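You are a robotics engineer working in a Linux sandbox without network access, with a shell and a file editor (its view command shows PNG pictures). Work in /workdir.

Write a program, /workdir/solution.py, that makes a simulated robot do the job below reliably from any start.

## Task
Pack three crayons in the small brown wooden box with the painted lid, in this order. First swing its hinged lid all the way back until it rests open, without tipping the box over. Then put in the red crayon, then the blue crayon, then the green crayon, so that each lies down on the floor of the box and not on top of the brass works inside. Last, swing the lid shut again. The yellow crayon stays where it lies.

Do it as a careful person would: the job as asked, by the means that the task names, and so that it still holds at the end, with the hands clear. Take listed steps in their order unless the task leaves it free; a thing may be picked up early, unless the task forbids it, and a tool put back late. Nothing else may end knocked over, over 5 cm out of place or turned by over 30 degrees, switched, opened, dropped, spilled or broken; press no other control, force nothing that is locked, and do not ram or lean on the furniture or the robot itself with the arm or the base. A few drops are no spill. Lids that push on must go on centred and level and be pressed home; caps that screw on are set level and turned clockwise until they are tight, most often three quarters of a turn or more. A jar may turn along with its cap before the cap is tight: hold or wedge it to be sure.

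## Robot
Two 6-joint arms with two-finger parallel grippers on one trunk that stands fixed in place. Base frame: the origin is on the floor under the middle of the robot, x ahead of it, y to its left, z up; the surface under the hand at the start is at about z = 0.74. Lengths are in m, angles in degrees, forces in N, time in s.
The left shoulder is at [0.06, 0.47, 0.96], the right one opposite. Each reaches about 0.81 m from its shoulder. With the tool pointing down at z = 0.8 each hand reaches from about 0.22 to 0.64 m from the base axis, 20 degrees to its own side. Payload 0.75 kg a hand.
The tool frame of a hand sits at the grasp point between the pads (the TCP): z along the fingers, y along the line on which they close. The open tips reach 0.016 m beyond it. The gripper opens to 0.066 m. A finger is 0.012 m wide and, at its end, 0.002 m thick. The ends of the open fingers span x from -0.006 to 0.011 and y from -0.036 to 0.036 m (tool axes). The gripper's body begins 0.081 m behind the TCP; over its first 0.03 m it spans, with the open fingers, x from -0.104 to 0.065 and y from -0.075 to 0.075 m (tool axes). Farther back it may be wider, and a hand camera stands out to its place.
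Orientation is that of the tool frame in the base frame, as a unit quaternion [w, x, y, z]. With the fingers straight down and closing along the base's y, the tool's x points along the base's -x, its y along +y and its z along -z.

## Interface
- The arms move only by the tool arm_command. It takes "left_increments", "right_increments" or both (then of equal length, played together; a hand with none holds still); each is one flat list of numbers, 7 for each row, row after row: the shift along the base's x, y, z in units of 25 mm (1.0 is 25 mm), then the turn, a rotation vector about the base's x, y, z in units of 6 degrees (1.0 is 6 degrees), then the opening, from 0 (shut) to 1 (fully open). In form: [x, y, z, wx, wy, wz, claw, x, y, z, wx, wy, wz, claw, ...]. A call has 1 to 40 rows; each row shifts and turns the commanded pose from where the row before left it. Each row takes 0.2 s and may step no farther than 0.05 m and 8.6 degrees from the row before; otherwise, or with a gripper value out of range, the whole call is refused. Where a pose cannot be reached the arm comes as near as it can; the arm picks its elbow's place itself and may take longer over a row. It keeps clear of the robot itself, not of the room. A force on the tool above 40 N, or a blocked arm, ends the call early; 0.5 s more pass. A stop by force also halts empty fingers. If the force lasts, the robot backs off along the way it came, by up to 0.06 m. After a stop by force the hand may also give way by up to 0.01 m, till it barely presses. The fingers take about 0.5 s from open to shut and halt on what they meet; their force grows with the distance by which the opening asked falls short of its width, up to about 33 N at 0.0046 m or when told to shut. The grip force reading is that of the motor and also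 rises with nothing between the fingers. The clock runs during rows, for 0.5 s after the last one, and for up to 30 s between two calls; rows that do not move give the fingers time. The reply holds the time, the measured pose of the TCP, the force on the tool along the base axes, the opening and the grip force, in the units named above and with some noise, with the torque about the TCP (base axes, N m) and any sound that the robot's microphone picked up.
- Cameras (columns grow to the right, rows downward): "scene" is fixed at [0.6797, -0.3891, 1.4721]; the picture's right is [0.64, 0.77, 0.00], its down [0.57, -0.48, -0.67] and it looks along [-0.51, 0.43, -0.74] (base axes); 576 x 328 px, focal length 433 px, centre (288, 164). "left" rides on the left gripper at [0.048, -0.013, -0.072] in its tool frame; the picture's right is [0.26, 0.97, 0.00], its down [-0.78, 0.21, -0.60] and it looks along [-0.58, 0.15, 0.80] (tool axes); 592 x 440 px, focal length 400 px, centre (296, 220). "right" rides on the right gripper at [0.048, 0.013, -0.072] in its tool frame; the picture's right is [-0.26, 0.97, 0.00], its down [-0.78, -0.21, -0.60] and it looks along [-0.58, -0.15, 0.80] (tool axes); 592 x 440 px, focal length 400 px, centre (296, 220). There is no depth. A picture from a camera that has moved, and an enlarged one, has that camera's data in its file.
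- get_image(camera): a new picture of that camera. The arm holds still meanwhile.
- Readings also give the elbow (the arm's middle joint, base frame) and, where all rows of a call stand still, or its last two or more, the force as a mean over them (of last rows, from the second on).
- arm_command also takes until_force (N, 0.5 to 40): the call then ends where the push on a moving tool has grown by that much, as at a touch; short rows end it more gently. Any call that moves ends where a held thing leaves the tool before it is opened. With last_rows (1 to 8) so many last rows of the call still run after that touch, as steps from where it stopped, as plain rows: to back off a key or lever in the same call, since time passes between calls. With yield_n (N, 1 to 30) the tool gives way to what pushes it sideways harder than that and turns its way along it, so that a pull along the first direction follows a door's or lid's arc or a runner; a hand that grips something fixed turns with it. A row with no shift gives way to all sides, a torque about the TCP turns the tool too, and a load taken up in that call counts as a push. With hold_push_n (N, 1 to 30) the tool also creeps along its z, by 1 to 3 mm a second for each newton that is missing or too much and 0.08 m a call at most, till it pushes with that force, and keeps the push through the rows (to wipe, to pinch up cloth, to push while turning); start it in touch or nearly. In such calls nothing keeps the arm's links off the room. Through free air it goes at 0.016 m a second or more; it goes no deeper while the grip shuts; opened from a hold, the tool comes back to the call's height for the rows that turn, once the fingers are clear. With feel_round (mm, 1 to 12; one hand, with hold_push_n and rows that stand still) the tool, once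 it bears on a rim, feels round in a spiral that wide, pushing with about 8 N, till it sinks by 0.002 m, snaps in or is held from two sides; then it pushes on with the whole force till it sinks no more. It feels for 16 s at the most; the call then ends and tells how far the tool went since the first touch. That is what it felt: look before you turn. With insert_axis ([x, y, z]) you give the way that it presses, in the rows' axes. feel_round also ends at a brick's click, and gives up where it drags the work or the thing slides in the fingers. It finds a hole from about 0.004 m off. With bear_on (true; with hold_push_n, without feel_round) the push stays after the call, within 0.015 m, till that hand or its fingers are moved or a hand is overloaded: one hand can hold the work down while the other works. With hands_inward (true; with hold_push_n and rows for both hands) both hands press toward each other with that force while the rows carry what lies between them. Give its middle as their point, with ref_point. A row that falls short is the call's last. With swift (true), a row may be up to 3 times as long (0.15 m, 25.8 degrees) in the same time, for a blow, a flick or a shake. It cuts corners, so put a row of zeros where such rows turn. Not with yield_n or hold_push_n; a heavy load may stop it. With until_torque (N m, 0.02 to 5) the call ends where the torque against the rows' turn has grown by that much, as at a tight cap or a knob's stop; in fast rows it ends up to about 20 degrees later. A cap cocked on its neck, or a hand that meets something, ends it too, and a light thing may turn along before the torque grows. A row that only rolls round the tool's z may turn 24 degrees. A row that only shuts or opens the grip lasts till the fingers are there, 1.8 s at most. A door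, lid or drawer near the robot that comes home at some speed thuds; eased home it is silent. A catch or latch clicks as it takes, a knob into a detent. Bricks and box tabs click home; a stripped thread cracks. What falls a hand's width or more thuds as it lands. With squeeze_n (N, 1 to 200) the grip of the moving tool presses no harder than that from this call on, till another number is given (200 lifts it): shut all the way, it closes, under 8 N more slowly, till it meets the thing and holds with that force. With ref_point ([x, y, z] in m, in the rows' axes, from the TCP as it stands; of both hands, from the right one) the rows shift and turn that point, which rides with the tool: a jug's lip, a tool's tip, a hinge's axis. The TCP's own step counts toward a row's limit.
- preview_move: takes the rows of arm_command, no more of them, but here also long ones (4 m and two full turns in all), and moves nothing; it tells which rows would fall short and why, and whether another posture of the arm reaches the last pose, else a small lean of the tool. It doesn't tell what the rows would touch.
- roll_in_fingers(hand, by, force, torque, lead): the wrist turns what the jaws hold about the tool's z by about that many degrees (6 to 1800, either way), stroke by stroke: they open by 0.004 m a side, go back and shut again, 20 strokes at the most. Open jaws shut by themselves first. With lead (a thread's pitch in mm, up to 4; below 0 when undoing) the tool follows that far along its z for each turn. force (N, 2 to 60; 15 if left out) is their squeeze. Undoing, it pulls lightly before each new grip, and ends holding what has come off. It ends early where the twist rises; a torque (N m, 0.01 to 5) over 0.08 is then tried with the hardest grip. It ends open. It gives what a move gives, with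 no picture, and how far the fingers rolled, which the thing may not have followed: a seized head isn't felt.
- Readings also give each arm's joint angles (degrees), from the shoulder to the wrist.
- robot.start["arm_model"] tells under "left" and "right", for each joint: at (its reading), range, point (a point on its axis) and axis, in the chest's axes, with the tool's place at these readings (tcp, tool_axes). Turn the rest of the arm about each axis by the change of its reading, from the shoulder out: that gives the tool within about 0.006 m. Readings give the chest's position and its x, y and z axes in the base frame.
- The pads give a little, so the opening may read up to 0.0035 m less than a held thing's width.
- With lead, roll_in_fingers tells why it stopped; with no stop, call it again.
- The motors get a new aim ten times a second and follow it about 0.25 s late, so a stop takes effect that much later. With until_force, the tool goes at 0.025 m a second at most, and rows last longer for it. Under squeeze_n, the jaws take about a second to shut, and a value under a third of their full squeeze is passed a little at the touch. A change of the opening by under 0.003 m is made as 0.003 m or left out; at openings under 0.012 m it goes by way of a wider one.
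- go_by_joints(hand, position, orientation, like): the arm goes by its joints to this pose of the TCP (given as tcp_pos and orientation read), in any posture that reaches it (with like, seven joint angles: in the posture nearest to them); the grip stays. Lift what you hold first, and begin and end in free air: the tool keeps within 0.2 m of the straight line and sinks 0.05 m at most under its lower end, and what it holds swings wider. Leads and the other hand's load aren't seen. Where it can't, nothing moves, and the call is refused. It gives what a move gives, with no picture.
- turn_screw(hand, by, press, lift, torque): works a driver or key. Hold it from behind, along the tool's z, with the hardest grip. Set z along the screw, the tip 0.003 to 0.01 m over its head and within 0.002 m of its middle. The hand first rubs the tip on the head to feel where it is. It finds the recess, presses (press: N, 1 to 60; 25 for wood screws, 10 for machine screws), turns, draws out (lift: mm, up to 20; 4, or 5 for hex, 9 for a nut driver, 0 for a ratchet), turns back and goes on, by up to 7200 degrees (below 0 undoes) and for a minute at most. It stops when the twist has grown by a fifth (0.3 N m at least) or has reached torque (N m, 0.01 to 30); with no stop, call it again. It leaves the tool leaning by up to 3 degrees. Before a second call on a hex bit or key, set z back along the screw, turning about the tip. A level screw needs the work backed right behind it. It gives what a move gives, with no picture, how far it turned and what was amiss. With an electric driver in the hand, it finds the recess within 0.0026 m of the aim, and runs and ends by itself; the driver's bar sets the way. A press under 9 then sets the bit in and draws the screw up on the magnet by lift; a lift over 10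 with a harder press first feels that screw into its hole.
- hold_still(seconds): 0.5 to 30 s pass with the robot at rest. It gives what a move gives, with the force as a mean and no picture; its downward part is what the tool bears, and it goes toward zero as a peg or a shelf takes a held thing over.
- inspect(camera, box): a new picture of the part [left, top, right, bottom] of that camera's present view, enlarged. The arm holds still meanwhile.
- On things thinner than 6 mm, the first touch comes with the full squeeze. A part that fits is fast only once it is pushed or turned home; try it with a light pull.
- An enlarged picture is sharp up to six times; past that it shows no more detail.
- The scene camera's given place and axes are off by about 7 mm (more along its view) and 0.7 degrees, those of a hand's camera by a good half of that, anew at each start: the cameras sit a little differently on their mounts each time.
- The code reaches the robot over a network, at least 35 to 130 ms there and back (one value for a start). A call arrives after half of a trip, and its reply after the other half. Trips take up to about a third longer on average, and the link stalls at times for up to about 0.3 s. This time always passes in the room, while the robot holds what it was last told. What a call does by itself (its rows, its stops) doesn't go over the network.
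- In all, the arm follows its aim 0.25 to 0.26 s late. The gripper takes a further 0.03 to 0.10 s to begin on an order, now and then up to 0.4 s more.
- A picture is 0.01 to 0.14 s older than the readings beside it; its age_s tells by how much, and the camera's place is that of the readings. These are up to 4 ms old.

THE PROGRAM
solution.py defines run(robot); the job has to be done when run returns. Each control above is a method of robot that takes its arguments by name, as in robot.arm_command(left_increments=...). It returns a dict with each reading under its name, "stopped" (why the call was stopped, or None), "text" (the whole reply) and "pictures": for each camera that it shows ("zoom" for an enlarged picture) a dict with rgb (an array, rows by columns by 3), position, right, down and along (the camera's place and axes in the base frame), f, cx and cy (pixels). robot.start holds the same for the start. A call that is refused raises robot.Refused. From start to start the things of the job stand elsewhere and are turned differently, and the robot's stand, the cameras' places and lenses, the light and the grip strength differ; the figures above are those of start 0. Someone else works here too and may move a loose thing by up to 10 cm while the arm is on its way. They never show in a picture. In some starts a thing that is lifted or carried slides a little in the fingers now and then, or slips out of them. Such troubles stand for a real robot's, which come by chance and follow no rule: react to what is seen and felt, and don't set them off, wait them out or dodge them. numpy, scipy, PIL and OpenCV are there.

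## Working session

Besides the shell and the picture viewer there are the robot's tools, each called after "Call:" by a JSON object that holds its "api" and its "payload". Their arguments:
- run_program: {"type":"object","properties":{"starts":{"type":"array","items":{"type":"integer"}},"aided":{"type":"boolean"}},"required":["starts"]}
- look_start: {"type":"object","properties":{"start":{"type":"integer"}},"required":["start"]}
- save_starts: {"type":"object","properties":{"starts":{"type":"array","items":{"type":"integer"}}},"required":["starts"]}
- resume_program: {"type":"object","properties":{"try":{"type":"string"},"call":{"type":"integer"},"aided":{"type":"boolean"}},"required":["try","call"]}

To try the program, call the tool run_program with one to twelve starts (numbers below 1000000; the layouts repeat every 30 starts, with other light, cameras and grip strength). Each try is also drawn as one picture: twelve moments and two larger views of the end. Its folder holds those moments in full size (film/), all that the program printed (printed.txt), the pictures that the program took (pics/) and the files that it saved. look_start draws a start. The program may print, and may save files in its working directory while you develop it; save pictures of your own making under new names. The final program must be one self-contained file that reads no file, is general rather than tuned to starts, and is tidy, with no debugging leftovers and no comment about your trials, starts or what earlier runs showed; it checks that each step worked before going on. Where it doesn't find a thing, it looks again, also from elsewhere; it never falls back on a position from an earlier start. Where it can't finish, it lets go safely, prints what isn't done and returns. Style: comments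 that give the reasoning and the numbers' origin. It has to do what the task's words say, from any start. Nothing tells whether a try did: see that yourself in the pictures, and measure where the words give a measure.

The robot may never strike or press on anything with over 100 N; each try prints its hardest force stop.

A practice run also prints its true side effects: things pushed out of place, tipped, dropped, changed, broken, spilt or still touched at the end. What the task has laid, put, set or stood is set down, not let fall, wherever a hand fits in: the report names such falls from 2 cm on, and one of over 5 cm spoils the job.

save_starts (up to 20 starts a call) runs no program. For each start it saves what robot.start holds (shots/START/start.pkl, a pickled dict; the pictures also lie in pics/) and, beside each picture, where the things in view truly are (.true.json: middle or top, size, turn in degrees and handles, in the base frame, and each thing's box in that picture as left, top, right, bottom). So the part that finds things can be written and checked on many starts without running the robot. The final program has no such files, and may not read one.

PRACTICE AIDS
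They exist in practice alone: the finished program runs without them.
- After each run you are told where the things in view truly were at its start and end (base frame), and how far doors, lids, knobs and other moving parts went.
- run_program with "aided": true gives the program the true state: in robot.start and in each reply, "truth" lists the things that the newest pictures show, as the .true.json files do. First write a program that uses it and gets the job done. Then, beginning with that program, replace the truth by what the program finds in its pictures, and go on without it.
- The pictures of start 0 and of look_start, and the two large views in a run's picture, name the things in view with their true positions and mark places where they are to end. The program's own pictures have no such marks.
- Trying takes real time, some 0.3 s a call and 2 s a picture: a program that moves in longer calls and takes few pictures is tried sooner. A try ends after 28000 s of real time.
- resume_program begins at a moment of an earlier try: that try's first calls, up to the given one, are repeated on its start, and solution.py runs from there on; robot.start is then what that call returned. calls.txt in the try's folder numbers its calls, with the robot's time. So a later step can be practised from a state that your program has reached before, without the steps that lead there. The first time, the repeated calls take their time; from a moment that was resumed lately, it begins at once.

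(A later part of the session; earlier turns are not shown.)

```bash
cd /workdir; cat src/p5*.py src/p6*.py
```

```text
# ---------------------------------------------------------------------------
# Planning. Every limit adds a risk of exp(-room to spare / scale), so a sum of
# risks under about 1 keeps all of them; matters of taste are added to that sum.
# ---------------------------------------------------------------------------

LONGEST_REACH = 0.600   # shoulder to wrist; beyond it the elbow is too straight to steer
JOINT_LOW = np.array([-120, -60, 0, -130, 14, -170]) * DEG
JOINT_HIGH = np.array([120, 68, 165, 130, 123, 170]) * DEG
CLUTTER_Z, TALL_CLUTTER_Z = TABLE_Z + 0.06, TABLE_Z + 0.25   # wool and trays; the lantern
WALL_LINE = block((-76, 76), (-51, 51), (-1000, 1000))
WORKS = block((-50, 50), (-34, 6), (20, 34))
CRANK = block((80, 118), (0, 35), (5, 55))
SWEPT_BY_BOX = block((-80, 118), (-68, 90), (0, 190))
FINGER_POINTS = np.vstack([FINGER_END + part * (FINGER_WAIST - FINGER_END)
                           for part in (0, 0.1, 0.2, 0.33, 0.47, 0.63, 0.8, 1)] + [FINGER_ROOT])
PAD_MIDDLE, PAD_HALF, PAD_END = 3.1 * MM, 4.9 * MM, 16 * MM
TAB_OPENING, CRAYON_OPENING, RELEASE_OPENING = 0.060, 0.022, 0.015
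STAND_OFF, PUSH_GAP = 0.035, 0.018


def danger(spare, scale):
    """exp(-spare / scale), continued as a straight line once the limit is well passed."""
    x = -np.asarray(spare) / scale
    return np.exp(np.minimum(x, 2)) * (1 + np.maximum(x - 2, 0))


def distance_to_box(points):
    """Distance from the walls, floor, works and crank (box frame)."""
    x, y, z = np.moveaxis(points, -1, 0)
    line = distance_to(WALL_LINE, points)
    wall = np.hypot(line, np.maximum(z - BODY[1, 2] + 4 * MM, 0)) - 4 * MM
    floor = np.where(line < 0, z - HOLLOW[0, 2], 1)
    barrel = np.maximum(np.hypot(y - BARREL_AXIS[1], z - BARREL_AXIS[2]) - BARREL_RADIUS - MM,
                        np.abs(x) - BARREL_HALF)
    return np.minimum.reduce([wall, floor, barrel, distance_to(WORKS, points), distance_to(CRANK, points)])


def distance_to_crayon(pose, points):
    return distance_to(block((-42, 40), (0, 0), (0, 0)), carry(inverse(pose), points)) - CRAYON_RADIUS


class Room:
    """What an arm must keep clear of: the box, the sewing machine, crayons, and clutter."""

    def __init__(self, box, lid_angle, machine, crayons, spots=()):
        self.box, self.lid_angle, self.machine, self.crayons = box, lid_angle, machine, list(crayons)
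        self.spots = np.array([origin(pose)[:2] for pose in [box, *self.crayons, *spots]])

    def risk(self, hand, tools, opening, lid_angle=None, wary=0.0, held=None, low=False, on_tab=False):
        """The risk of each tool pose. With on_tab the fingers may touch the tab, with low
        they may go down to the table; wary widens all margins; held is a crayon in the tool."""
        shape = tools.shape[:-2]
        tools = tools.reshape(-1, 4, 4)
        q, wrist = joints(hand, tools), carry(tools, -WRIST_TO_TCP * EZ)
        total = (danger(LONGEST_REACH - length(wrist - SHOULDER[hand]), 7 * MM)
                 + danger(np.minimum(q - JOINT_LOW, JOINT_HIGH - q).min(1), 4 * DEG))
        near = total < 20
        total[~near] += 200
        if near.any():
            angles, wary = (np.broadcast_to(value, shape).ravel()[near] for value in
                            (self.lid_angle if lid_angle is None else lid_angle, wary))
            spheres = gripper_spheres(hand)
            forearm = np.linspace(wrist[near], elbow(hand, q[near]), 7, axis=1)[:, 1:-1]
            body = np.concatenate([carry(tools[near], spheres[:, :3]), forearm], axis=1)
            fingers = np.vstack(both_fingers(FINGER_POINTS, opening))
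            if held is not None:
                fingers = np.vstack([fingers, carry(held, along_crayon([-48, 0, 20, 48]) + CRAYON_RADIUS * EZ)])
            total[near] += np.minimum(200, self._contact_risk(
                carry(tools[near], fingers), body, np.append(spheres[:, 3], [0.04] * 5),
                angles, on_tab, wary, low))
        return total.reshape(shape)

    def _contact_risk(self, fingers, body, radii, angles, on_tab, wary, low):
        def gaps(frame, distance):
            return (distance(carry(frame, fingers)).min(1) - wary,
                    (distance(carry(frame, body)) - radii).min(1) - wary)

        def from_cuboids(*cuboids):
            return lambda points: np.minimum.reduce([distance_to(c, points) for c in cuboids])

        to_box = inverse(self.box)
        finger_gap, body_gap = gaps(to_box, distance_to_box)
        risk = danger(finger_gap + MM, 2 * MM) + danger(body_gap - 3 * MM, 4 * MM)
        finger_gap, body_gap = gaps(inverse(lid_pose(angles)) @ to_box, from_cuboids(*[LID, TAB][:2 - on_tab]))
        risk += danger(finger_gap + MM, 1.2 * MM if on_tab else 2 * MM) + danger(body_gap - 3 * MM, 4 * MM)
        risk += danger(np.minimum(*gaps(np.eye(4), from_cuboids(DECK))) - 8 * MM, 5 * MM)
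        if self.machine is not None:
            machine = from_cuboids(MACHINE_FRAME, MACHINE_LEVER, MACHINE_BED - 15 * MM * EZ)
            risk += danger(np.minimum(*gaps(inverse(self.machine), machine)) - 12 * MM, 8 * MM)
        lowest = fingers[..., 2].min(1) - wary
        for pose in self.crayons if lowest.min() < CLUTTER_Z else ():
            risk += danger(distance_to_crayon(pose, fingers).min(1) - wary, 2 * MM)
        risk += danger(lowest - (TABLE_Z - 10 * MM if low else TABLE_Z + 15 * MM), 2 * MM)
        # Away from the things of the job nothing was surveyed, so the hand stays high there.
        away = length(body[:, :-5, None, :2] - self.spots).min(-1)
        ceiling = np.clip(CLUTTER_Z + away - 0.22, CLUTTER_Z, TALL_CLUTTER_Z)
        return risk + danger((body[:, :-5, 2] - radii[:-5] - ceiling).min(1) - wary, 5 * MM)


def plan(cost, low, high, count=1500, rounds=50, size=48):
    """The least cost within these bounds and its parameters, by differential evolution."""
    rng = np.random.default_rng(count)
    crowd = scatter(low, high, count)
    values = cost(crowd)
    for _ in range(rounds):
        order = np.argsort(values)[:size]
        crowd, values = crowd[order], values[order]
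        good, a, b = (crowd[rng.integers(among, size=size)] for among in (size // 5, size, size))
        young = crowd + rng.uniform(0.4, 0.9, (size, 1)) * (good - crowd + a - b)
        young = np.clip(np.where(rng.random(crowd.shape) < 0.85, young, crowd), low, high)
        tried = cost(young)
        crowd, values = np.where((tried < values)[:, None], young, crowd), np.minimum(tried, values)
    return values.min(), crowd[values.argmin()]


def cost_of(option):
    return option[0]


def backed_off(tool, by):
    return tool @ shift(-np.multiply.outer(by, EZ))


def plan_route(room, hand, start, goal, opening, held=None):
    """Joint angles along a safe way between two postures, and its risk."""
    steps = np.linspace(0, 1, 21)
    # The straight way in joint space, bent by two humps whose sizes are searched for.
    humps = np.stack([np.interp(steps, [0, 0.25, 0.75, 1], peak) for peak in ([0, 1, 0, 0], [0, 0, 1, 0])], 1)
    ends = origin(forward(hand, [start, goal]))

    def route(p):
        bends = np.zeros((len(p), 2, 6))
        bends[..., [0, 1, 2, 4]] = p.reshape(-1, 2, 4)
        return start + np.outer(steps, goal - start) + humps @ bends

    def risk(p):
        tools = forward(hand, route(p))
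        wary = np.minimum(0.25 * length(origin(tools)[..., None, :] - ends).min(-1), 0.025)
        risks = room.risk(hand, tools, opening, wary=wary, held=held)
        return np.maximum(risks - np.maximum(risks[:, :1] * (1 - steps) ** 3, risks[:, -1:] * steps ** 3), 0).max(1)

    bends = np.zeros(8)
    if risk(bends[None])[0] > 0.3:
        most = np.array([20, 35, 35, 30] * 2) * DEG
        _, bends = plan(lambda p: risk(p) + 0.3 * length(p), -most, most, 100, 12, 20)
    return risk(bends[None])[0], route(bends[None])[0]


def plan_view(room, hand, lens, points, q, distance=0.22, seen=None, unlike=()):
    """A tool pose whose camera sees these points past its open fingers.

    lens is a view whose pose is the camera's mount; seen(eyes) gives the share of the
    points that shows from there; unlike lists camera places to keep away from.
    """
    middle = points.mean(0)

    def tools(p):
        turned = turn(p[:, :3] * [1, 1, 0]) @ turn(EZ, p[:, 2]) @ DOWN
        aim = origin(lens.pose) + lens.rays(p[:, 3:5] * lens.size) * p[:, 5:]
        return shift(middle) @ turned @ shift(-aim)

    def cost(p):
        poses = tools(p)
        eyes = origin(poses @ lens.pose)
        missed = 1 - lens.shows(lens.project(carry(inverse(poses), points)), 25).mean(1)
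        return (room.risk(hand, poses, FULL_OPENING, wary=15 * MM) + 4 * missed
                + (4 * (1 - seen(eyes)) if seen else 0) + 2 * np.log(p[:, 5] / distance) ** 2
                + sum(danger(length(unit(eyes - middle) - unit(eye - middle)), 0.25) for eye in unlike)
                + 2 * (1 - unit(eyes - middle)[:, 2]) + 0.06 * length(joints(hand, poses) - q))

    value, best = plan(cost, [-0.9, -0.9, -4, 0.35, 0.15, 0.7 * distance],
                       [0.9, 0.9, 4, 0.65, 0.6, 1.6 * distance], 2000, 25)
    return value, tools(best[None])[0]


def blend(p, start, end, angles):
    """Parameters at these lid angles, from those at the start (first half) and at the end."""
    part = np.clip((np.asarray(angles) - start) / (end - start), 0, 1)[..., None]
    first, last = np.split(p, 2, axis=-1)
    return first * (1 - part) + last * part


def leaning(p):
    """The tool's attitude for a lean about x, a lean about y and a twist, from straight down."""
    return turn(EX, p[..., 0]) @ turn(EY, p[..., 1]) @ turn(EZ, p[..., 2]) @ DOWN


# The spot on each side of the tab that the pads should cover: near its free end,
# so that the fingertips clear the lid while the tab swivels between them.
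TAB_SIDES = np.array([(-20, -64, 76.5), (20, -64, 76.5)]) * MM


def plan_pinch(room, hand, start, end):
    """How to raise the lid by its tab: the cost, and the tool in the box frame for lid angles."""
    angles = np.linspace(start, end, 4)

    def tools(p, at):
        p = blend(p, start, end, at)
        return (shift(carry(lid_pose(at), TAB_SIDES.mean(0))) @ leaning(p)
                @ shift(-p[..., 3:4] * EX - p[..., 4:5] * EZ))

    def cost(p):
        local = tools(p[:, None], angles)
        sides = carry(inverse(local) @ lid_pose(angles), TAB_SIDES)
        depth = PAD_END - sides[..., 2]
        on_pad = np.minimum(depth, PAD_HALF + 0.25 * depth - np.abs(sides[..., 0] - PAD_MIDDLE))
        askew = length((sides[..., 0, :] - sides[..., 1, :])[..., ::2]) / (20 * MM)
        poses = room.box @ local
        ends = np.concatenate([poses[:, ::3], backed_off(poses[:, ::3], STAND_OFF)], axis=1)
        return ((room.risk(hand, poses, 0.042, angles, on_tab=True)
                 + danger(on_pad.min(-1) - MM, 1.5 * MM)).max(1)
                + 0.5 * room.risk(hand, ends, TAB_OPENING, np.tile(angles[::3], 2), on_tab=True).max(1)
                + (askew ** 2).mean(1) + 0.03 * (p[:, 0] ** 2 + p[:, 5] ** 2))

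    options = []
    for twist in (-90 * DEG, 90 * DEG):
        low = [-75 * DEG, -35 * DEG, twist - 20 * DEG, 0, -3 * MM]
        high = [75 * DEG, 35 * DEG, twist + 20 * DEG, 6 * MM, 13 * MM]
        options.append(plan(cost, low * 2, high * 2))
    value, best = min(options, key=cost_of)
    note('   pinch',hand,value,(best*([1/DEG]*3+[1000]*2+[1/DEG]*3+[1000]*2)).round()) #DEV
    return value, lambda at: tools(best, at)


SHUT_FINGERS = np.vstack(both_fingers(np.linspace(FINGER_END, FINGER_WAIST, 21)[:14].reshape(-1, 3), 0))


def plan_push(room, hand, start, end):
    """How to push the lid round with shut fingers: the cost, and the tool in the box frame
    for lid angles and a gap between fingers and lid."""
    angles = np.linspace(start, end, 5)
    face, side = (LID[1, 2], 1) if end < start else (LID[0, 2], -1)

    def sunk(local, rim):
        """How deep the fingers reach through the lid's face, not counting so wide a rim."""
        points = carry(local, SHUT_FINGERS)
        over = (np.abs(points[..., :2]) < LID[1, :2] - rim).all(-1)
        return np.where(over, side * (face - points[..., 2]), -0.05).max(-1)

    def on_lid(p, at):
        p = blend(p, start, end, at)
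        return (shift(p[..., 3:4] * EX + p[..., 4:5] * EY + face * EZ) @ turn(EX, at) @ leaning(p)
                @ shift(-PAD_MIDDLE * EX - PAD_END * EZ))

    def tools(p, at, gap):
        local = on_lid(p, at)
        return lid_pose(at) @ shift(np.multiply.outer(side * (sunk(local, MM) + gap), EZ)) @ local

    def spread(p):
        """The twist and the place along the hinge at the end count from those at the start."""
        return p + np.hstack([0 * p[:, :5], p[:, :5] * [0, 0, 1, 1, 0]])

    def cost(p):
        each = spread(p)[:, None]
        local = on_lid(each, angles)
        # Where a finger's flank meets the lid's edge, it must not slope so that it rides over it.
        slope = (sunk(local, MM) - sunk(local, 11 * MM)) / (10 * MM)
        clear = room.box @ tools(each, angles[::4], PUSH_GAP)
        ends = np.concatenate([clear, backed_off(clear, STAND_OFF)], axis=1)
        return ((room.risk(hand, room.box @ tools(each, angles, 6 * MM), 0, angles) + 0.5 * slope ** 4).max(1)
                + 0.5 * room.risk(hand, ends, 0, np.tile(angles[::4], 2), wary=3 * MM).max(1)
                + 0.05 * ((p[:, [0, 1, 5, 6, 7]] ** 2).sum(1) + (p[:, 3] / 0.05) ** 2)
                + 0.1 * ((p[:, 9] - p[:, 4]) / 0.02) ** 2 + 0.3 * ramp(np.abs(each[:, 0, 8]), 0.06, 0.08))

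    high = np.array([75 * DEG, 70 * DEG, 4, 66 * MM, -25 * MM, 75 * DEG, 70 * DEG, 1, 5 * MM, -25 * MM])
    low = np.where(high < 0, -48 * MM, -high)
    value, best = plan(cost, low, high)
    note('   push',hand,value,(best*([1/DEG]*3+[1000]*2+[1/DEG]*3+[1000]*2)).round()) #DEV
    return value, lambda at, gap=0.0: tools(spread(best[None])[0], at, gap)


# The four strips of floor around the works: their middles, and the way in from the wall.
# The front one is 13 mm wide, the rear one 17 mm, those at the ends 22 mm but only 94 mm long.
SLOTS = {"front": (np.array([0, -40, 24.5]) * MM, EY), "rear": (np.array([0, 36, 24.5]) * MM, -EY),
         "crank end": (np.array([59, 0, 24.5]) * MM, -EX), "far end": (np.array([-59, 0, 24.5]) * MM, EX)}

# The fingers fit into none of them, so the crayon goes in aslant till its point rests on
# the floor, and only then is let go. The point's way there: back, in from the wall, and up.
WAY_IN = np.array([(20, 8, 75), (12, 3, 25), (8, 0, 12), (4, 0, 2), (0, 0, 0)]) * MM

# A hold: which way round, the crayon's pitch between the pads, and where along it they sit.
HOLD_LOW, HOLD_HIGH = [-1, -42 * DEG, -33 * MM], [1, 42 * DEG, -8 * MM]
# An entry: which way along the strip, the slope, the roll about the crayon, how far the point goes.
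ENTRY_LOW, ENTRY_HIGH = [-1, 24 * DEG, -45 * DEG, 28 * MM], [1, 42 * DEG, 45 * DEG, 64 * MM]


def either_way(p):
    return np.where(p > 0, 1.0, -1.0)


def held_crayon(hold):
    """The crayon in the tool frame; its axis is 4.5 mm up from the fingertips' lowest corner."""
    way, pitch, spot = np.moveaxis(hold, -1, 0)
    depth = (4.5 * MM - PAD_HALF * np.abs(np.sin(pitch))) / np.cos(pitch)
    return (shift(PAD_MIDDLE * EX + np.multiply.outer(PAD_END - depth, EZ)) @ turn(EZ, np.pi * (way > 0))
            @ turn(EY, -pitch) @ shift(-np.multiply.outer(spot, EX)))


def gripping(crayon, held, roll):
    """The tool pose that has the crayon in this pose."""
    return crayon @ turn(EX, np.pi + roll) @ inverse(held)


def way_in(slot, entry):
    """The crayon's poses (box frame) along WAY_IN."""
    middle, inward = SLOTS[slot]
    way, slope, _, point = np.moveaxis(entry[..., None, :], -1, 0)
    along = either_way(way)[..., None] * np.cross(EZ, inward)
    if inward[0]:
        # The blunt end clears its wall only if the point is at the other one.
        point = HOLLOW[1, 1] + MM - CRAYON_RADIUS * np.sin(slope)
    points = middle + along * (point - WAY_IN[:, 0])[..., None] + WAY_IN[:, 1:] @ [inward, EZ]
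    return (shift(points) @ turn(EZ, np.arctan2(along[..., 1], along[..., 0])) @ turn(EY, slope)
            @ shift(-CRAYON_HALF * EX))


def entry_cost(room, hand, slot, held, entry):
    crayons = room.box @ way_in(slot, entry)[:, [0, 1, -1]]
    tools = gripping(crayons, held[..., None, :, :], entry[:, 2:3])
    lying = carry(crayons[:, -1], along_crayon(np.linspace(-55, 45, 12))) * [1, 1, 0]
    lying[..., 2] = TABLE_Z + HOLLOW[0, 2] + CRAYON_RADIUS
    crowding = sum(danger(distance_to_crayon(other, lying).min(1) - CRAYON_RADIUS, 2 * MM)
                   for other in room.crayons)
    return (room.risk(hand, tools, 2 * CRAYON_RADIUS).max(1) + crowding
            + ((entry[:, 1] - 24 * DEG) / (25 * DEG)) ** 2 + ((entry[:, 3] - 46 * MM) / (30 * MM)) ** 2
            + (0.1 + danger(entry[:, 1] - 23 * DEG, DEG) if SLOTS[slot][1][0] else 0))


def grasp_cost(room, hand, crayon, hold, roll):
    """The cost of taking a crayon from this pose, or of laying it there."""
    tools = gripping(crayon, held_crayon(hold), roll)
    way = np.stack([tools, backed_off(tools, STAND_OFF)], axis=1)
    return (room.risk(hand, way, CRAYON_OPENING, low=True).max(1)
            + 0.3 * (roll / (15 * DEG)) ** 2 + 0.3 * hold[:, 1] ** 2 + 0.1 * ((hold[:, 2] + 0.022) / 0.02) ** 2)


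def plan_packing(room, hand, slot, crayon=None):
    """The cost of bringing a crayon into a slot with one hand, the hold, and the roll of the
    grasp. Without a crayon it is the cost for one that lies just right."""
    def cost(p):
        total = entry_cost(room, hand, slot, held_crayon(p[:, :3]), p[:, 4:])
        return total + (0.6 * p[:, 1] ** 2 if crayon is None else grasp_cost(room, hand, crayon, p[:, :3], p[:, 3]))

    value, best = plan(cost, [*HOLD_LOW, -25 * DEG, *ENTRY_LOW], [*HOLD_HIGH, 25 * DEG, *ENTRY_HIGH], 1200, 35, 40)
    plan_packing.last=best #DEV
    return value, best[:3], best[3]


def plan_entry(room, hand, slot, held):
    """The cost of the best way into a slot for a crayon held like this, and that entry."""
    return plan(lambda p: entry_cost(room, hand, slot, held, p), ENTRY_LOW, ENTRY_HIGH, 400, 20, 30)


def plan_relay(room, giver, crayon, taker, hold, views):
    """Where one hand should lay a crayon down so that a hand can take it with the given hold.
    Gives the cost, the first hand's hold and roll, and the crayon's new pose."""
    around = lattice(block((-75, 75), (-36, 36), (-5, -5)), (7, 5, 1))
    # The table is convex, so it surely is under every place between the things on it.
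    hull = cv2.convexHull(room.spots.astype(np.float32))

    def laid(p):
        return on_table(p[..., 4:]) @ shift(CRAYON_RADIUS * EZ)

    def cost(p):
        poses, level = laid(p), np.zeros(len(p))
        points = carry(poses, around)
        bare = np.max([evidence(view, "table", points[..., None, :], 0) for view in views], axis=0)
        gap = np.min([distance_to(SWEPT_BY_BOX, carry(inverse(room.box), points)),
                      *(distance_to_crayon(other, points) for other in room.crayons)], axis=(0, 2))
        inside = [cv2.pointPolygonTest(hull, spot, True) for spot in p[:, 4:6].tolist()]
        return (grasp_cost(room, giver, crayon, p[:, :3], p[:, 3])
                + grasp_cost(room, giver, poses, p[:, :3], level)
                + grasp_cost(room, taker, poses, np.tile(hold, (len(p), 1)), level)
                + 3 * (1 - bare.mean(1)) + danger(gap, 8 * MM) + danger(np.add(inside, 0.04), 0.015))

    value, best = plan(cost, [*HOLD_LOW, -35 * DEG, 0.29, -0.2, -4], [1, 42 * DEG, 0.015, 35 * DEG, 0.55, 0.25, 4])
    return value, best[:3], best[3], laid(best)


# ---------------------------------------------------------------------------
# Moving an arm whose joints are soft and sticky
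# ---------------------------------------------------------------------------

class Setback(Exception):
    """A step went otherwise than planned; it is worth looking again and starting it anew."""


# Travel of the tool in one row of 0.2 s; a degree of turn counts as 4.3 mm.
BRISK, GENTLE, CREEPING = 30 * MM, 8 * MM, 3 * MM


class Arm:
    def __init__(self, robot, hand, belief):
        self.robot, self.hand, self.belief = robot, hand, belief
        self.opening = FULL_OPENING
        self.aim = None                  # the commanded pose, once it is known
        self.way = np.zeros(6, int)      # the direction in which each joint last turned
        self.trim = np.zeros((3, 6))     # by direction, the lead that each joint still lacked
        self.read(robot.start)

    def read(self, reply):
        w, x, y, z = reply[self.hand + "_orientation"]
        pose = shift(reply[self.hand + "_tcp_pos"]) @ turn(Rotation.from_quat([x, y, z, w]).as_rotvec())
        self.q, self.width = joints(self.hand, pose), reply[self.hand + "_grip_width"]
        self.belief.arm_moved(self.hand, self.q)

    def tool(self):
        return self.belief.tool(self.hand, self.q)

    def aim_for(self, q):
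        """The command that leaves the joints at q: it must lead them by their sag under gravity
        and, in the direction they turn, by their friction (degrees, from command minus reading)."""
        upper, fore = np.sin(q[1] + ELBOW_KINK), np.sin(q[1] + q[2])
        sag = np.array([0, 1.35 * upper + 0.55 * fore, 0.3 * fore, 0, 0, 0])
        friction = np.array([0.14, 0.55 + 0.5 * abs(sag[1]), 0.4, 0.15, 0.28, 0.1])
        q = q + (friction * self.way - sag) * DEG + self.trim[self.way, range(6)]
        q[2] = max(q[2], ELBOW_KINK + 9 * DEG)   # a straighter arm counts as out of reach
        return forward(self.hand, q)

    def rows_to(self, aim):
        step, twist = origin(aim) - origin(self.aim), rotation_vector(aim @ inverse(self.aim))
        count = 1 + int(max(length(step) / 0.048, length(twist) / (8.4 * DEG)))
        self.aim = aim
        return [[*step / count / 0.025, *twist / count / (6 * DEG), self.opening / FULL_OPENING]] * count

    def synchronise(self):
        """Rows count from the commanded pose, which no reading tells; a move by joints sets it."""
        self.way[:] = 0
        self.aim = self.aim_for(self.q)
        x, y, z, w = Rotation.from_matrix(self.aim[:3, :3]).as_quat().tolist()
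        try:
            self.read(self.robot.go_by_joints(hand=self.hand, position=origin(self.aim).tolist(),
                                              orientation=[w, x, y, z]))
        except self.robot.Refused:
            self.aim = forward(self.hand, self.q)

    def send(self, rows, **options):
        for first in range(0, len(rows), 40):
            increments = np.ravel(rows[first:first + 40]).tolist()
            reply = self.robot.arm_command(**{self.hand + "_increments": increments}, **options)
            self.read(reply)
            if reply["stopped"] or "out of reach" in reply["text"]:
                self.aim = forward(self.hand, self.q)   # the robot goes on from where it stands
                raise Setback(reply["stopped"] or "a pose was out of reach")

    def follow(self, path, pace, touching=False):
        """Go through these joint readings and come to rest."""
        path = np.vstack([self.q, path])
        tools = forward(self.hand, path)
        travel = np.maximum(length(np.diff(origin(tools), axis=0)),
                            4.3 * MM / DEG * np.abs(np.diff(path, axis=0)).max(1))
        passed = np.append(0, np.cumsum(travel + 1e-9))
        stops = np.linspace(0, passed[-1], 2 + int(passed[-1] / pace))
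        postures = np.stack([np.interp(stops, passed, column) for column in path.T], axis=1)
        rows, run = [], np.zeros(6)
        for before, q in zip(postures, postures[1:]):
            way = np.where(np.abs(q - before) > 0.005 * DEG, np.sign(q - before), 0).astype(int)
            run = np.where(way == self.way, run, 0) + np.abs(q - before)
            self.way = way
            rows += self.rows_to(self.aim_for(q))
        self.send(rows + 2 * self.rows_to(self.aim))
        if not touching:
            lack = np.clip(path[-1] - self.q, -0.6 * DEG, 0.6 * DEG)
            self.trim[self.way, range(6)] += 0.8 * lack * (run > 0.15 * DEG)

    def move(self, tools, pace=GENTLE, touching=False):
        """Take the tool through these true poses."""
        self.follow(self.belief.readings(self.hand, np.asarray(tools)), pace, touching)

    def settle(self, tool, tolerance=1.2 * MM):
        """Mend what a move left over. The shoulder is too sticky for such small steps, so the
        other joints make them, which costs a fraction of a degree in the tool's attitude."""
        for _ in range(3):
            miss = origin(tool) - origin(self.tool())
            if length(miss) < tolerance:
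                return
            if length(miss) > 5 * MM:
                self.move(tool, CREEPING)
                continue
            slope = np.diag([1, 0, 1, 1, 1, 0]) @ tcp_slope(self.hand, self.q)
            self.follow(self.q + slope @ np.linalg.solve(slope.T @ slope + 1e-3 * np.eye(3), miss), CREEPING)

    def grip(self, opening, **options):
        """Set the fingers, with the arm's command eased so that it pushes on nothing."""
        self.way[:] = 0
        rows = self.rows_to(self.aim_for(self.q))
        self.opening = opening
        self.send(rows + 3 * self.rows_to(self.aim), **options)
```

```bash
cd /workdir; sed -n 1,270p src/p7*.py
```

```text
# ---------------------------------------------------------------------------
# Looking and getting about
# ---------------------------------------------------------------------------

COLOURS = ("red", "blue", "green", "yellow")
PARKED = {hand: shift([0.30, side * 0.42, 1.09]) @ DOWN for hand, side in zip(HANDS, (1, -1))}


def nearer_first(point):
    return sorted(HANDS, key=lambda hand: length(point - SHOULDER[hand]))


def raised(hand, tool, by):
    """A pose so much higher, drawn in towards the shoulder if that is out of reach."""
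    tool = shift(by * EZ) @ tool
    arm = carry(tool, -WRIST_TO_TCP * EZ) - SHOULDER[hand]
    return shift(-unit(arm) * max(length(arm) - LONGEST_REACH + 0.012, 0)) @ tool


class Workplace:
    """The robot with all it knows of the table."""

    def __init__(self, robot):
        self.robot, self.belief = robot, Belief()
        self.arms = {hand: Arm(robot, hand, self.belief) for hand in HANDS}
        self.out = set(HANDS)     # the hands that are not parked
        self.gains, self.lenses = {}, {}
        self.machine = None
        self.surveyor = None      # the hand that measured the box last
        self.loose = {}           # colour: pose of a crayon on the table
        self.packed = {}          # colour: pose of a crayon in the box frame
        self.spots = []           # poses where crayons have lain
        self.held = None          # the crayon in the working hand's tool frame

    def room(self, without=None):
        box = self.belief.box()
        crayons = {**self.loose, **{colour: box @ pose for colour, pose in self.packed.items()}}
        crayons.pop(without, None)
        return Room(box, self.belief.lid(), self.machine, crayons.values(), self.spots)

    def develop(self, picture, camera):
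        """A picture as a colour-balanced view in which the robot's own parts are masked."""
        arm = self.arms.get(camera)
        view = View(picture, camera, arm and arm.q)
        self.gains[camera] = green_gain(view.rgb) or self.gains.get(camera, 1.0)
        view.rgb[..., 1] *= self.gains[camera]
        if arm and arm.opening == FULL_OPENING:
            self.belief.see_fingers(view)
        view.pose = self.belief.camera(view)
        if arm:
            mask_fingers(view, self.belief.mount(camera), arm.width)
        else:
            mask_robot(view, {hand: each.q for hand, each in self.arms.items()}, self.machine)
        return view

    def picture(self, camera):
        return self.develop(self.robot.get_image(camera=camera)["pictures"][camera], camera)

    def close_up(self, middle, radius):
        """The scene camera's enlarged view of this ball of space."""
        lens = self.lenses["scene"]
        half = min(radius * lens.f / length(middle - origin(lens.pose)), lens.size[1] / 2)
        centre = np.clip(lens.project(middle), half, lens.size - half)
        reply = self.robot.inspect(camera="scene", box=np.rint([*centre - half, *centre + half]).astype(int).tolist())
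        return self.develop(reply["pictures"]["zoom"], "scene")

    def park(self, hands=HANDS):
        for hand in hands:
            if hand in self.out:
                self.route(hand, PARKED[hand])
                self.out.discard(hand)

    def route(self, hand, tool):
        arm, offsets = self.arms[hand], self.belief.get((hand, "joints"))
        risk, path = plan_route(self.room(), hand, arm.q + offsets, self.belief.readings(hand, tool) + offsets,
                                max(arm.opening, arm.width), self.held)
        if risk > 1: note('route risk', hand, risk) #DEV
        arm.follow(path - offsets, BRISK)

    def travel(self, hand, tool, opening=None):
        """Bring a hand to a pose, with the other one out of the way and the fingers narrow meanwhile."""
        arm = self.arms[hand]
        self.park([other for other in HANDS if other != hand])
        self.out.add(hand)
        if opening is not None and opening < arm.opening:
            arm.grip(opening)
        self.route(hand, tool)
        if opening is not None and opening > arm.opening:
            arm.grip(opening)

    def look_at(self, hand, points, distance, seen=None, unlike=()):
        cost, tool = plan_view(self.room(), hand, self.lenses[hand], points, self.arms[hand].q, distance,
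                               seen, [origin(view.pose) for view in unlike])
        if cost > 3: note('view cost', hand, cost) #DEV
        if cost > 9:
            raise Setback(f"the {hand} hand cannot get a view")
        self.travel(hand, tool, FULL_OPENING)
        return self.picture(hand)

    def views_of_table(self):
        """Ever more pictures of the table: from the scene camera, then from over each part of it."""
        self.park()
        yield self.picture("scene")
        patch = lattice(block((-90, 90), (-90, 90), (0, 0)), (3, 3, 1))
        around_box = carry(self.belief.box(), np.array([(0, 13, 0), (14, 0, 0), (0, -12, 0), (-14, 0, 0)]) / 100)
        for spot in [(0.3, y, TABLE_Z) for y in (0.28, 0.1, -0.08, -0.26)] + list(around_box):
            with contextlib.suppress(Setback):
                yield self.look_at(nearer_first(spot)[0], patch + spot, 0.33)

    def get_ready(self):
        """Calibrate on the first pictures, find machine and box, and park both hands."""
        views = [self.develop(self.robot.start["pictures"][camera], camera) for camera in (*HANDS, "scene")]
        for view in views:
            self.lenses[view.camera] = lens = copy.copy(view)
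            lens.pose = view.pose if view.camera == "scene" else self.belief.mount(view.camera)
        self.machine = find_machine(views)
        self.belief.reset("box", find_box(views, 0.0)[0], BOX_GUESS)
        for hand, arm in self.arms.items():
            arm.synchronise()
            arm.move(raised(hand, arm.tool(), 0.05), BRISK)
        self.park()
        self.first_views = views + [self.picture("scene")]
        self.locate_box(self.first_views)
        for colour in COLOURS:
            self.notice(self.first_views, colour)

    def notice(self, views, colour, least=0.45):
        """Note where a crayon lies on the table, if these views show it."""
        for view in views:
            view.pose = self.belief.camera(view)
        place, score = max((find_crayon_on_table(view, colour) for view in views), key=lambda found: found[1])
        note('notice', colour, score, place) #DEV
        if score > least:
            self.loose[colour] = crayon_pose(place)
            self.spots.append(self.loose[colour])
        return score > least

    # -- the box ------------------------------------------------------------

    def box_points(self):
        lid = carry(lid_pose(self.belief.lid()), corners(LID))
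        return carry(self.belief.box(), np.vstack([lattice(BODY, (3, 2, 2)), lid]))

    def locate_box(self, views):
        """Search these views, and then new ones, for the box."""
        views = list(views)
        for view in itertools.chain([None], self.views_of_table()):
            views += [view] if view else []
            if not views:
                continue
            place, score = find_box(views, self.belief.lid())
            trial = self.belief.copy()
            trial.reset("box", place, BOX_GUESS)
            shares = [trial.see_box(view) for view in reversed(views)]
            note('locate box', score, shares) #DEV
            if score > 0.3 and max(shares) > 0.6:
                return self.belief.adopt(trial)
        raise Setback("the box is nowhere to be seen")

    def track_box(self, view, nudge=1.0, lid_angles=()):
        """Follow the box in a new view: it may have been nudged by some mm, or been moved far by
        someone, and its lid may be near any of the given angles. Tells whether it was seen."""
        def fit(trial):
            return trial.see_box(view), trial

        def near(angle):
            trial = self.belief.copy()
            trial.loosen("box", nudge * np.array([MM, MM, 0.6 * DEG]))
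            if angle is not None:
                trial.reset("lid", angle, [5 * DEG])
            return trial

        share, best = max((fit(near(angle)) for angle in list(lid_angles) or [None]), key=cost_of)
        if share < 0.8:
            place, score = find_box([view], best.lid())
            far = near(best.lid() if len(lid_angles) else None)
            far.reset("box", place, BOX_GUESS)
            far_share = far.see_box(view) if score > 0.3 else 0
            note('  far', score, far_share) #DEV
            if far_share > max(share + 0.12, 0.65):
                share, best = far_share, far
        if share:
            self.belief.adopt(best)
            view.pose = self.belief.camera(view)
        note('track', view.camera, share, box=self) #DEV
        return share > 0

    def survey_box(self, hand, nudge=1.0, lid_angles=()):
        """Measure box and lid from two sides with the hand that is going to work on them."""
        views = []
        for _ in range(5):
            view = self.look_at(hand, self.box_points(), 0.27, self.share_shown(corners(COMB)), views)
            if self.track_box(view, *(() if views else (nudge, lid_angles))):
                views.append(view)
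                if len(views) == 2:
                    self.surveyor = hand
                    return views
            elif not views:
                self.locate_box([])
        raise Setback("the box cannot be made out")

    # -- crayons ------------------------------------------------------------

    def shown_in_box(self, view):
        to_box = inverse(self.belief.box())
        return lambda points: seen_inside_box(carry(to_box, origin(view.pose)), self.belief.lid(),
                                              carry(to_box, points))

    def share_shown(self, places):
        """For camera places, the share of these places in the box that they see, if it is open."""
        to_box, lid = inverse(self.belief.box()), self.belief.lid()
        return lambda eyes: seen_inside_box(carry(to_box, eyes)[:, None], lid, places).mean(1) if lid > 1 else 1

    def crayon(self):
        return crayon_pose(self.belief.get("crayon"))

    def measure_on_table(self, colour, hand=None):
        """Look closely where a crayon was last seen; tells whether it lies thereabouts."""
        pose = self.loose.pop(colour)
        around = carry(pose, lattice(block((-55, 55), (-30, 30), (0, 0)), (5, 3, 1)))
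        view = self.look_at(hand or nearer_first(origin(pose))[0], around, 0.19)
        if not self.notice([view], colour):
            return False
        self.belief.reset("crayon", crayon_place(self.loose.pop(colour)), [0.012, 0.012, 0.2 * MM, 6 * DEG, 0.2 * DEG])
        share = self.belief.see_crayon(view, colour)
        note('on table', colour, share, crayon=self) #DEV
        if not share:
            return False
        self.loose[colour] = self.crayon()
        for other in set(COLOURS) - {colour, *self.packed}:
            self.notice([view], other, 0.55)
        return True

    def measure_in_box(self, colour, hand, expected=None):
        """Look into the box from two sides; tells whether the crayon is in or on it."""
        places = (lattice(grown(HOLLOW, -7 * MM), (5, 4, 1)) if expected is None
                  else carry(expected, lattice(block((-45, 45), (-6, 6), (0, 0)), (5, 2, 1))))
        points = carry(self.belief.box(), np.vstack([places, lattice(BODY, (2, 2, 2))[1::2]]))
        views, self.surveyor = [], hand
        for nudge in (3.0, 0.2):
            views.append(self.look_at(hand, points, 0.24, self.share_shown(places), views))
            self.track_box(views[-1], nudge)
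        for view in views:
            view.pose = self.belief.camera(view)
        place, score = find_crayon_in_box(views, colour, self.belief.box(), [self.shown_in_box(v) for v in views])
        self.belief.reset("crayon", place, [2 * MM, 2 * MM, 3 * MM, 2 * DEG, 4 * DEG])
        note('in box', colour, score, crayon=self) #DEV
        shares = [self.belief.see_crayon(view, colour, seen=self.shown_in_box(view)) for view in views]
        note('in box', colour, shares, crayon=self) #DEV
        return score > 0.25

    def locate_crayon(self, colour):
        """Find a crayon on the table or in the box and measure its pose."""
        if colour in self.loose and self.measure_on_table(colour):
            return
        for number, view in enumerate(self.views_of_table()):
            if self.notice([view], colour, 0.3) and self.measure_on_table(colour):
                return
            if number == 4 and self.measure_in_box(colour, nearer_first(origin(self.belief.box()))[0]):
                return
        raise Setback(f"the {colour} crayon is nowhere to be seen")


# ---------------------------------------------------------------------------
# The job
# ---------------------------------------------------------------------------

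LID_AJAR = 55 * DEG     # from here on the fingers can get under the lid to push it
```

```bash
cd /workdir; sed -n 271,530p src/p7*.py
```

```text
TOO_COSTLY = 8.0


class Job(Workplace):
    def back_out(self):
        """After a setback, take the working hand straight back from whatever it touches."""
        for hand in self.out:
            arm = self.arms[hand]
            if self.held is not None and arm.width < CRAYON_RADIUS:
                self.held = None
            with contextlib.suppress(Setback):
                if self.held is None and arm.opening < arm.width - 4 * MM:
                    arm.grip(min(arm.width + 0.012, FULL_OPENING))
                if origin(arm.tool())[2] < TABLE_Z + 0.21:
                    arm.move(raised(hand, backed_off(arm.tool(), STAND_OFF), 0))
                arm.synchronise()

    # -- the lid ------------------------------------------------------------

    def plan_lid(self, goal):
        """The hand, planner and end angle for the next part of the lid's way."""
        angle, room = self.belief.lid(), self.room()
        pinch = goal > angle and angle < LID_AJAR - 15 * DEG
        planner, options = plan_pinch if pinch else plan_push, []
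        for extra, end in enumerate([LID_AJAR] if pinch else [goal, (angle + goal) / 2]):
            for hand in sorted(nearer_first(origin(room.box)), key=lambda hand: hand not in self.out):
                options.append((planner(room, hand, angle, end)[0] + 0.5 * extra, hand, planner, end))
                if options[-1][0] < 0.5 + 0.5 * extra:
                    return options[-1][1:]
        return min(options, key=cost_of)[1:]

    def swing_lid(self, goal):
        """One attempt at a part of the lid's way; tells whether the lid is at the goal afterwards."""
        hand, planner, end = self.plan_lid(goal)
        if hand != self.surveyor:
            views = self.survey_box(hand)
            self.machine = find_machine(self.first_views + views, self.machine)
            note('machine', machine=self) #DEV
        start = self.belief.lid()
        cost, tools = planner(self.room(), hand, start, end)
        note(planner.__name__, hand, cost, start / DEG, end / DEG) #DEV
        if cost > TOO_COSTLY:
            raise Setback("no hand can get at the lid")
        try:
            (self.pinch_lid if planner is plan_pinch else self.push_lid)(hand, tools, start, end)
        except Setback as why:
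            print("Lid:", why)
            self.back_out()
        self.survey_box(hand, 5.0, np.linspace(start, end, 2 + int(abs(end - start) / (14 * DEG))))
        return self.belief.lid() > LID_OPEN - 2 * DEG if goal else self.belief.lid() < 1.2 * DEG

    def approach_box(self, hand, tool, opening=None):
        """Go to a pose given in the box frame, making sure on the way that the box is still there."""
        box = self.belief.box()
        clear = max(TABLE_Z + 0.24 - origin(box @ tool)[2], 0.03)
        for goal in (raised(hand, box @ tool, clear), box @ tool):
            self.travel(hand, goal, opening)
            self.track_box(self.close_up(carry(box, 0.08 * EZ), 0.17), 0.3)
            if length(carry(self.belief.box(), corners(BODY)) - carry(box, corners(BODY))).max() > 0.012:
                raise Setback("the box has been moved")

    def pinch_lid(self, hand, tools, start, end):
        """Pinch the tab from its sides, where it can swivel between the pads, and follow its arc."""
        arm = self.arms[hand]
        self.approach_box(hand, backed_off(tools(start), STAND_OFF), TAB_OPENING)
        self.track_box(self.picture(hand), 0.3)
        path = self.belief.box() @ tools(np.linspace(start, end, 12))
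        arm.move(backed_off(path[0], [0.026, 0.016]))
        arm.move(path[0], CREEPING)
        arm.settle(path[0])
        arm.grip(0, squeeze_n=12)
        note('tab width', arm.width, miss=(arm, path[0])) #DEV
        if not 0.03 < arm.width < 0.046:
            raise Setback("the fingers missed the tab")
        arm.move(path[1:], 5 * MM, touching=True)
        arm.grip(TAB_OPENING)
        arm.move(backed_off(arm.tool(), STAND_OFF))

    def push_lid(self, hand, tools, start, end):
        """Push the lid round with shut fingers; at either stop ease it home with 4 mm to spare."""
        arm = self.arms[hand]
        self.approach_box(hand, backed_off(tools(start, PUSH_GAP), STAND_OFF), 0)
        box = self.belief.box()
        path = box @ tools(np.linspace(start, end, 12))
        arm.move(box @ tools(start, PUSH_GAP))
        arm.move(path[:-1], 6 * MM, touching=True)
        arm.move(box @ tools(end, -4 * MM), 2 * MM, touching=True)
        note('pushed', miss=(arm, box @ tools(end, -4 * MM))) #DEV
        arm.move(backed_off(box @ tools(end, PUSH_GAP), [0, STAND_OFF]))

    # -- the crayons --------------------------------------------------------

    def free_slots(self):
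        return [slot for slot, (middle, _) in SLOTS.items()
                if all(length(origin(pose) - middle) > 0.03 for pose in self.packed.values())]

    def is_packed(self, colour):
        """Whether the crayon just measured lies on the floor: there its axis is 25 mm over the
        table, on the lowest part of the works 39 mm."""
        pose = inverse(self.belief.box()) @ self.crayon()
        ends = carry(pose, along_crayon([-38, 38]))
        if (distance_to(HOLLOW, ends) < 0).all() and ends[:, 2].max() < 32 * MM:
            self.packed[colour] = pose
        return colour in self.packed

    def pack(self, colour):
        """One attempt to bring a crayon into the box or nearer to it; tells whether it is packed."""
        if self.held is not None:
            self.lay_down(self.taken_from)
        if self.astray != colour or not self.measure_in_box(colour, nearer_first(origin(self.belief.box()))[0]):
            self.locate_crayon(colour)
        if self.is_packed(colour):
            return True
        room, crayon = self.room(without=colour), self.crayon()
        pairs = list(itertools.product(HANDS, self.free_slots()))
        cost, hold, roll, hand, slot = min(((*plan_packing(room, *pair, crayon), *pair) for pair in pairs), key=cost_of)
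        note('direct', colour, cost, hand, slot, hold / [1, DEG, MM], roll / DEG) #DEV
        if cost > 1.2:
            easier, hold_then, _, taker = min(((*plan_packing(room, *pair), pair[0]) for pair in pairs), key=cost_of)
            if easier + 0.6 < cost and self.relay(colour, room, crayon, taker, hold_then, cost - easier):
                return False
        if cost > TOO_COSTLY:
            raise Setback(f"no hand can bring the {colour} crayon into the box")
        if hand != self.surveyor:
            self.survey_box(hand, 0.3)
        self.take(colour, hand, hold, roll)
        expected = self.put_in(colour, hand, slot)
        return self.measure_in_box(colour, hand, expected) and self.is_packed(colour)

    def relay(self, colour, room, crayon, taker, hold, worth):
        """Lay a crayon where it can be taken with a better hold, if that costs less than it is worth."""
        self.park()
        views = self.first_views[:2] + [self.picture("scene")]
        cost, hold, roll, spot, giver = min(
            ((*plan_relay(room, hand, crayon, taker, hold, views), hand) for hand in HANDS), key=cost_of)
        note('relay', cost, giver, taker, hold / [1, DEG, MM], roll / DEG, crayon_place(spot)) #DEV
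        if cost > min(worth, TOO_COSTLY):
            return False
        self.take(colour, giver, hold, roll)
        self.lay_down(spot)
        return True

    def take(self, colour, hand, hold, roll):
        arm, held = self.arms[hand], held_crayon(hold)
        in_box = origin(self.crayon())[2] > TABLE_Z + 0.015
        self.travel(hand, backed_off(gripping(self.crayon(), held, roll), STAND_OFF), CRAYON_OPENING)
        view = self.picture(hand)
        self.belief.loosen("crayon", [2 * MM, 2 * MM, 0, DEG, 0])
        share = self.belief.see_crayon(view, colour, seen=self.shown_in_box(view) if in_box else None)
        note('hover', share, crayon=self) #DEV
        if not share:
            raise Setback(f"the {colour} crayon is not where it was")
        grasp = gripping(self.crayon(), held, roll)
        arm.move(backed_off(grasp, [0.026, 0.014]))
        arm.settle(backed_off(grasp, 0.014), 1.5 * MM)
        # Aiming 2 mm too low lets the table itself set the depth of the grasp.
        arm.move(shift(-2 * MM * EZ) @ grasp, CREEPING, touching=True)
        note('down', miss=(arm, grasp)) #DEV
        arm.grip(0, squeeze_n=20)
        note('grip', arm.width, miss=(arm, grasp)) #DEV
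        if not 7 * MM < arm.width < 12.5 * MM:
            raise Setback(f"the fingers missed the {colour} crayon")
        self.loose.pop(colour, None)
        self.carried, self.taken_from, self.astray = colour, self.crayon(), None
        self.held = shift(carry(inverse(arm.tool()), origin(grasp)) * [1, 0, 1]) @ held
        arm.move(backed_off(grasp, STAND_OFF))

    def check_hold(self, hand):
        """Measure the crayon between the fingers anew, since it may have slid on the way."""
        arm, view = self.arms[hand], self.picture(hand)
        if arm.width < CRAYON_RADIUS:
            raise Setback(f"the {self.carried} crayon slipped out of the fingers")
        trial = self.belief.copy()
        trial.reset("crayon", 0, [5 * MM, 0.4 * MM, 2.5 * MM, 0.6 * DEG, 4 * DEG])
        share = trial.see_crayon(view, self.carried, lambda x: trial.tool(hand, view.q, x) @ self.held)
        if share:
            self.held = self.held @ crayon_pose(trial.get("crayon"))
        note('hold', share, trial.get("crayon") / [MM, MM, MM, DEG, DEG], held=(self, arm)) #DEV
        view.hide(carry(inverse(self.belief.mount(hand)) @ self.held, corners(CRAYON)), 3)
        return view

    def let_go(self, arm, opening):
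        arm.grip(opening)
        self.held = None

    def lay_down(self, pose):
        """Set the held crayon down in this pose."""
        hand, = self.out
        arm = self.arms[hand]
        self.travel(hand, backed_off(gripping(pose, self.held, 0), STAND_OFF))
        self.check_hold(hand)
        tool = gripping(pose, self.held, 0)
        arm.move(backed_off(tool, 0.012))
        arm.move(shift(-2 * MM * EZ) @ tool, CREEPING, touching=True)
        note('laid', miss=(arm, tool)) #DEV
        self.let_go(arm, CRAYON_OPENING)
        self.loose[self.carried] = pose
        arm.move(backed_off(tool, STAND_OFF))

    def put_in(self, colour, hand, slot):
        """Slide the held crayon into a slot and let go; gives the pose in which it should now lie."""
        arm = self.arms[hand]

        def tools():
            return gripping(way_in(slot, entry), self.held, entry[2])

        self.astray = colour
        cost, entry = plan_entry(self.room(), hand, slot, self.held)
        note('entry', cost, entry / [1, DEG, DEG, MM]) #DEV
        self.approach_box(hand, tools()[0])
        self.track_box(self.check_hold(hand), 0.3)
        arm.move(self.belief.box() @ tools()[:2])
        arm.settle(self.belief.box() @ tools()[1])
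        self.track_box(self.check_hold(hand), 0.3)
        path = self.belief.box() @ tools()
        arm.move(path[2], CREEPING)
        note('low', miss=(arm, path[2])) #DEV
        arm.move(path[3:], 2 * MM, touching=True)
        note('inserted', miss=(arm, path[-1]), held=(self, arm), peek=self) #DEV
        self.let_go(arm, RELEASE_OPENING)
        arm.move(path[1::-1])
        return crayon_pose(np.array([*SLOTS[slot][0], crayon_place(way_in(slot, entry)[-1])[3], 0]))

    # -- all of it ----------------------------------------------------------

    def persist(self, attempt, *arguments):
        """Repeat an attempt until it reports that its step is done."""
        for _ in range(8):
            try:
                if attempt(*arguments):
                    return True
            except Setback as why:
                print("Setback:", why)
                self.back_out()
        return False

    def do(self):
        """Do the steps in their order; gives those that are left undone."""
        steps = [("open the lid", self.swing_lid, LID_OPEN),
                 *((f"pack the {colour} crayon", self.pack, colour) for colour in COLOURS[:3]),
                 ("shut the lid", self.swing_lid, 0.0)]
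        self.astray = None
        with contextlib.suppress(Setback):
            self.get_ready()
            while steps and self.persist(*steps[0][1:]):
                print("Done:", steps.pop(0)[0])
        with contextlib.suppress(Setback):
            if self.held is not None:
                self.lay_down(self.taken_from)
            self.park()
        return [step[0] for step in steps]


def run(robot):
    undone = Job(robot).do()
    if undone:
        print("Not done:", ", ".join(undone))
```

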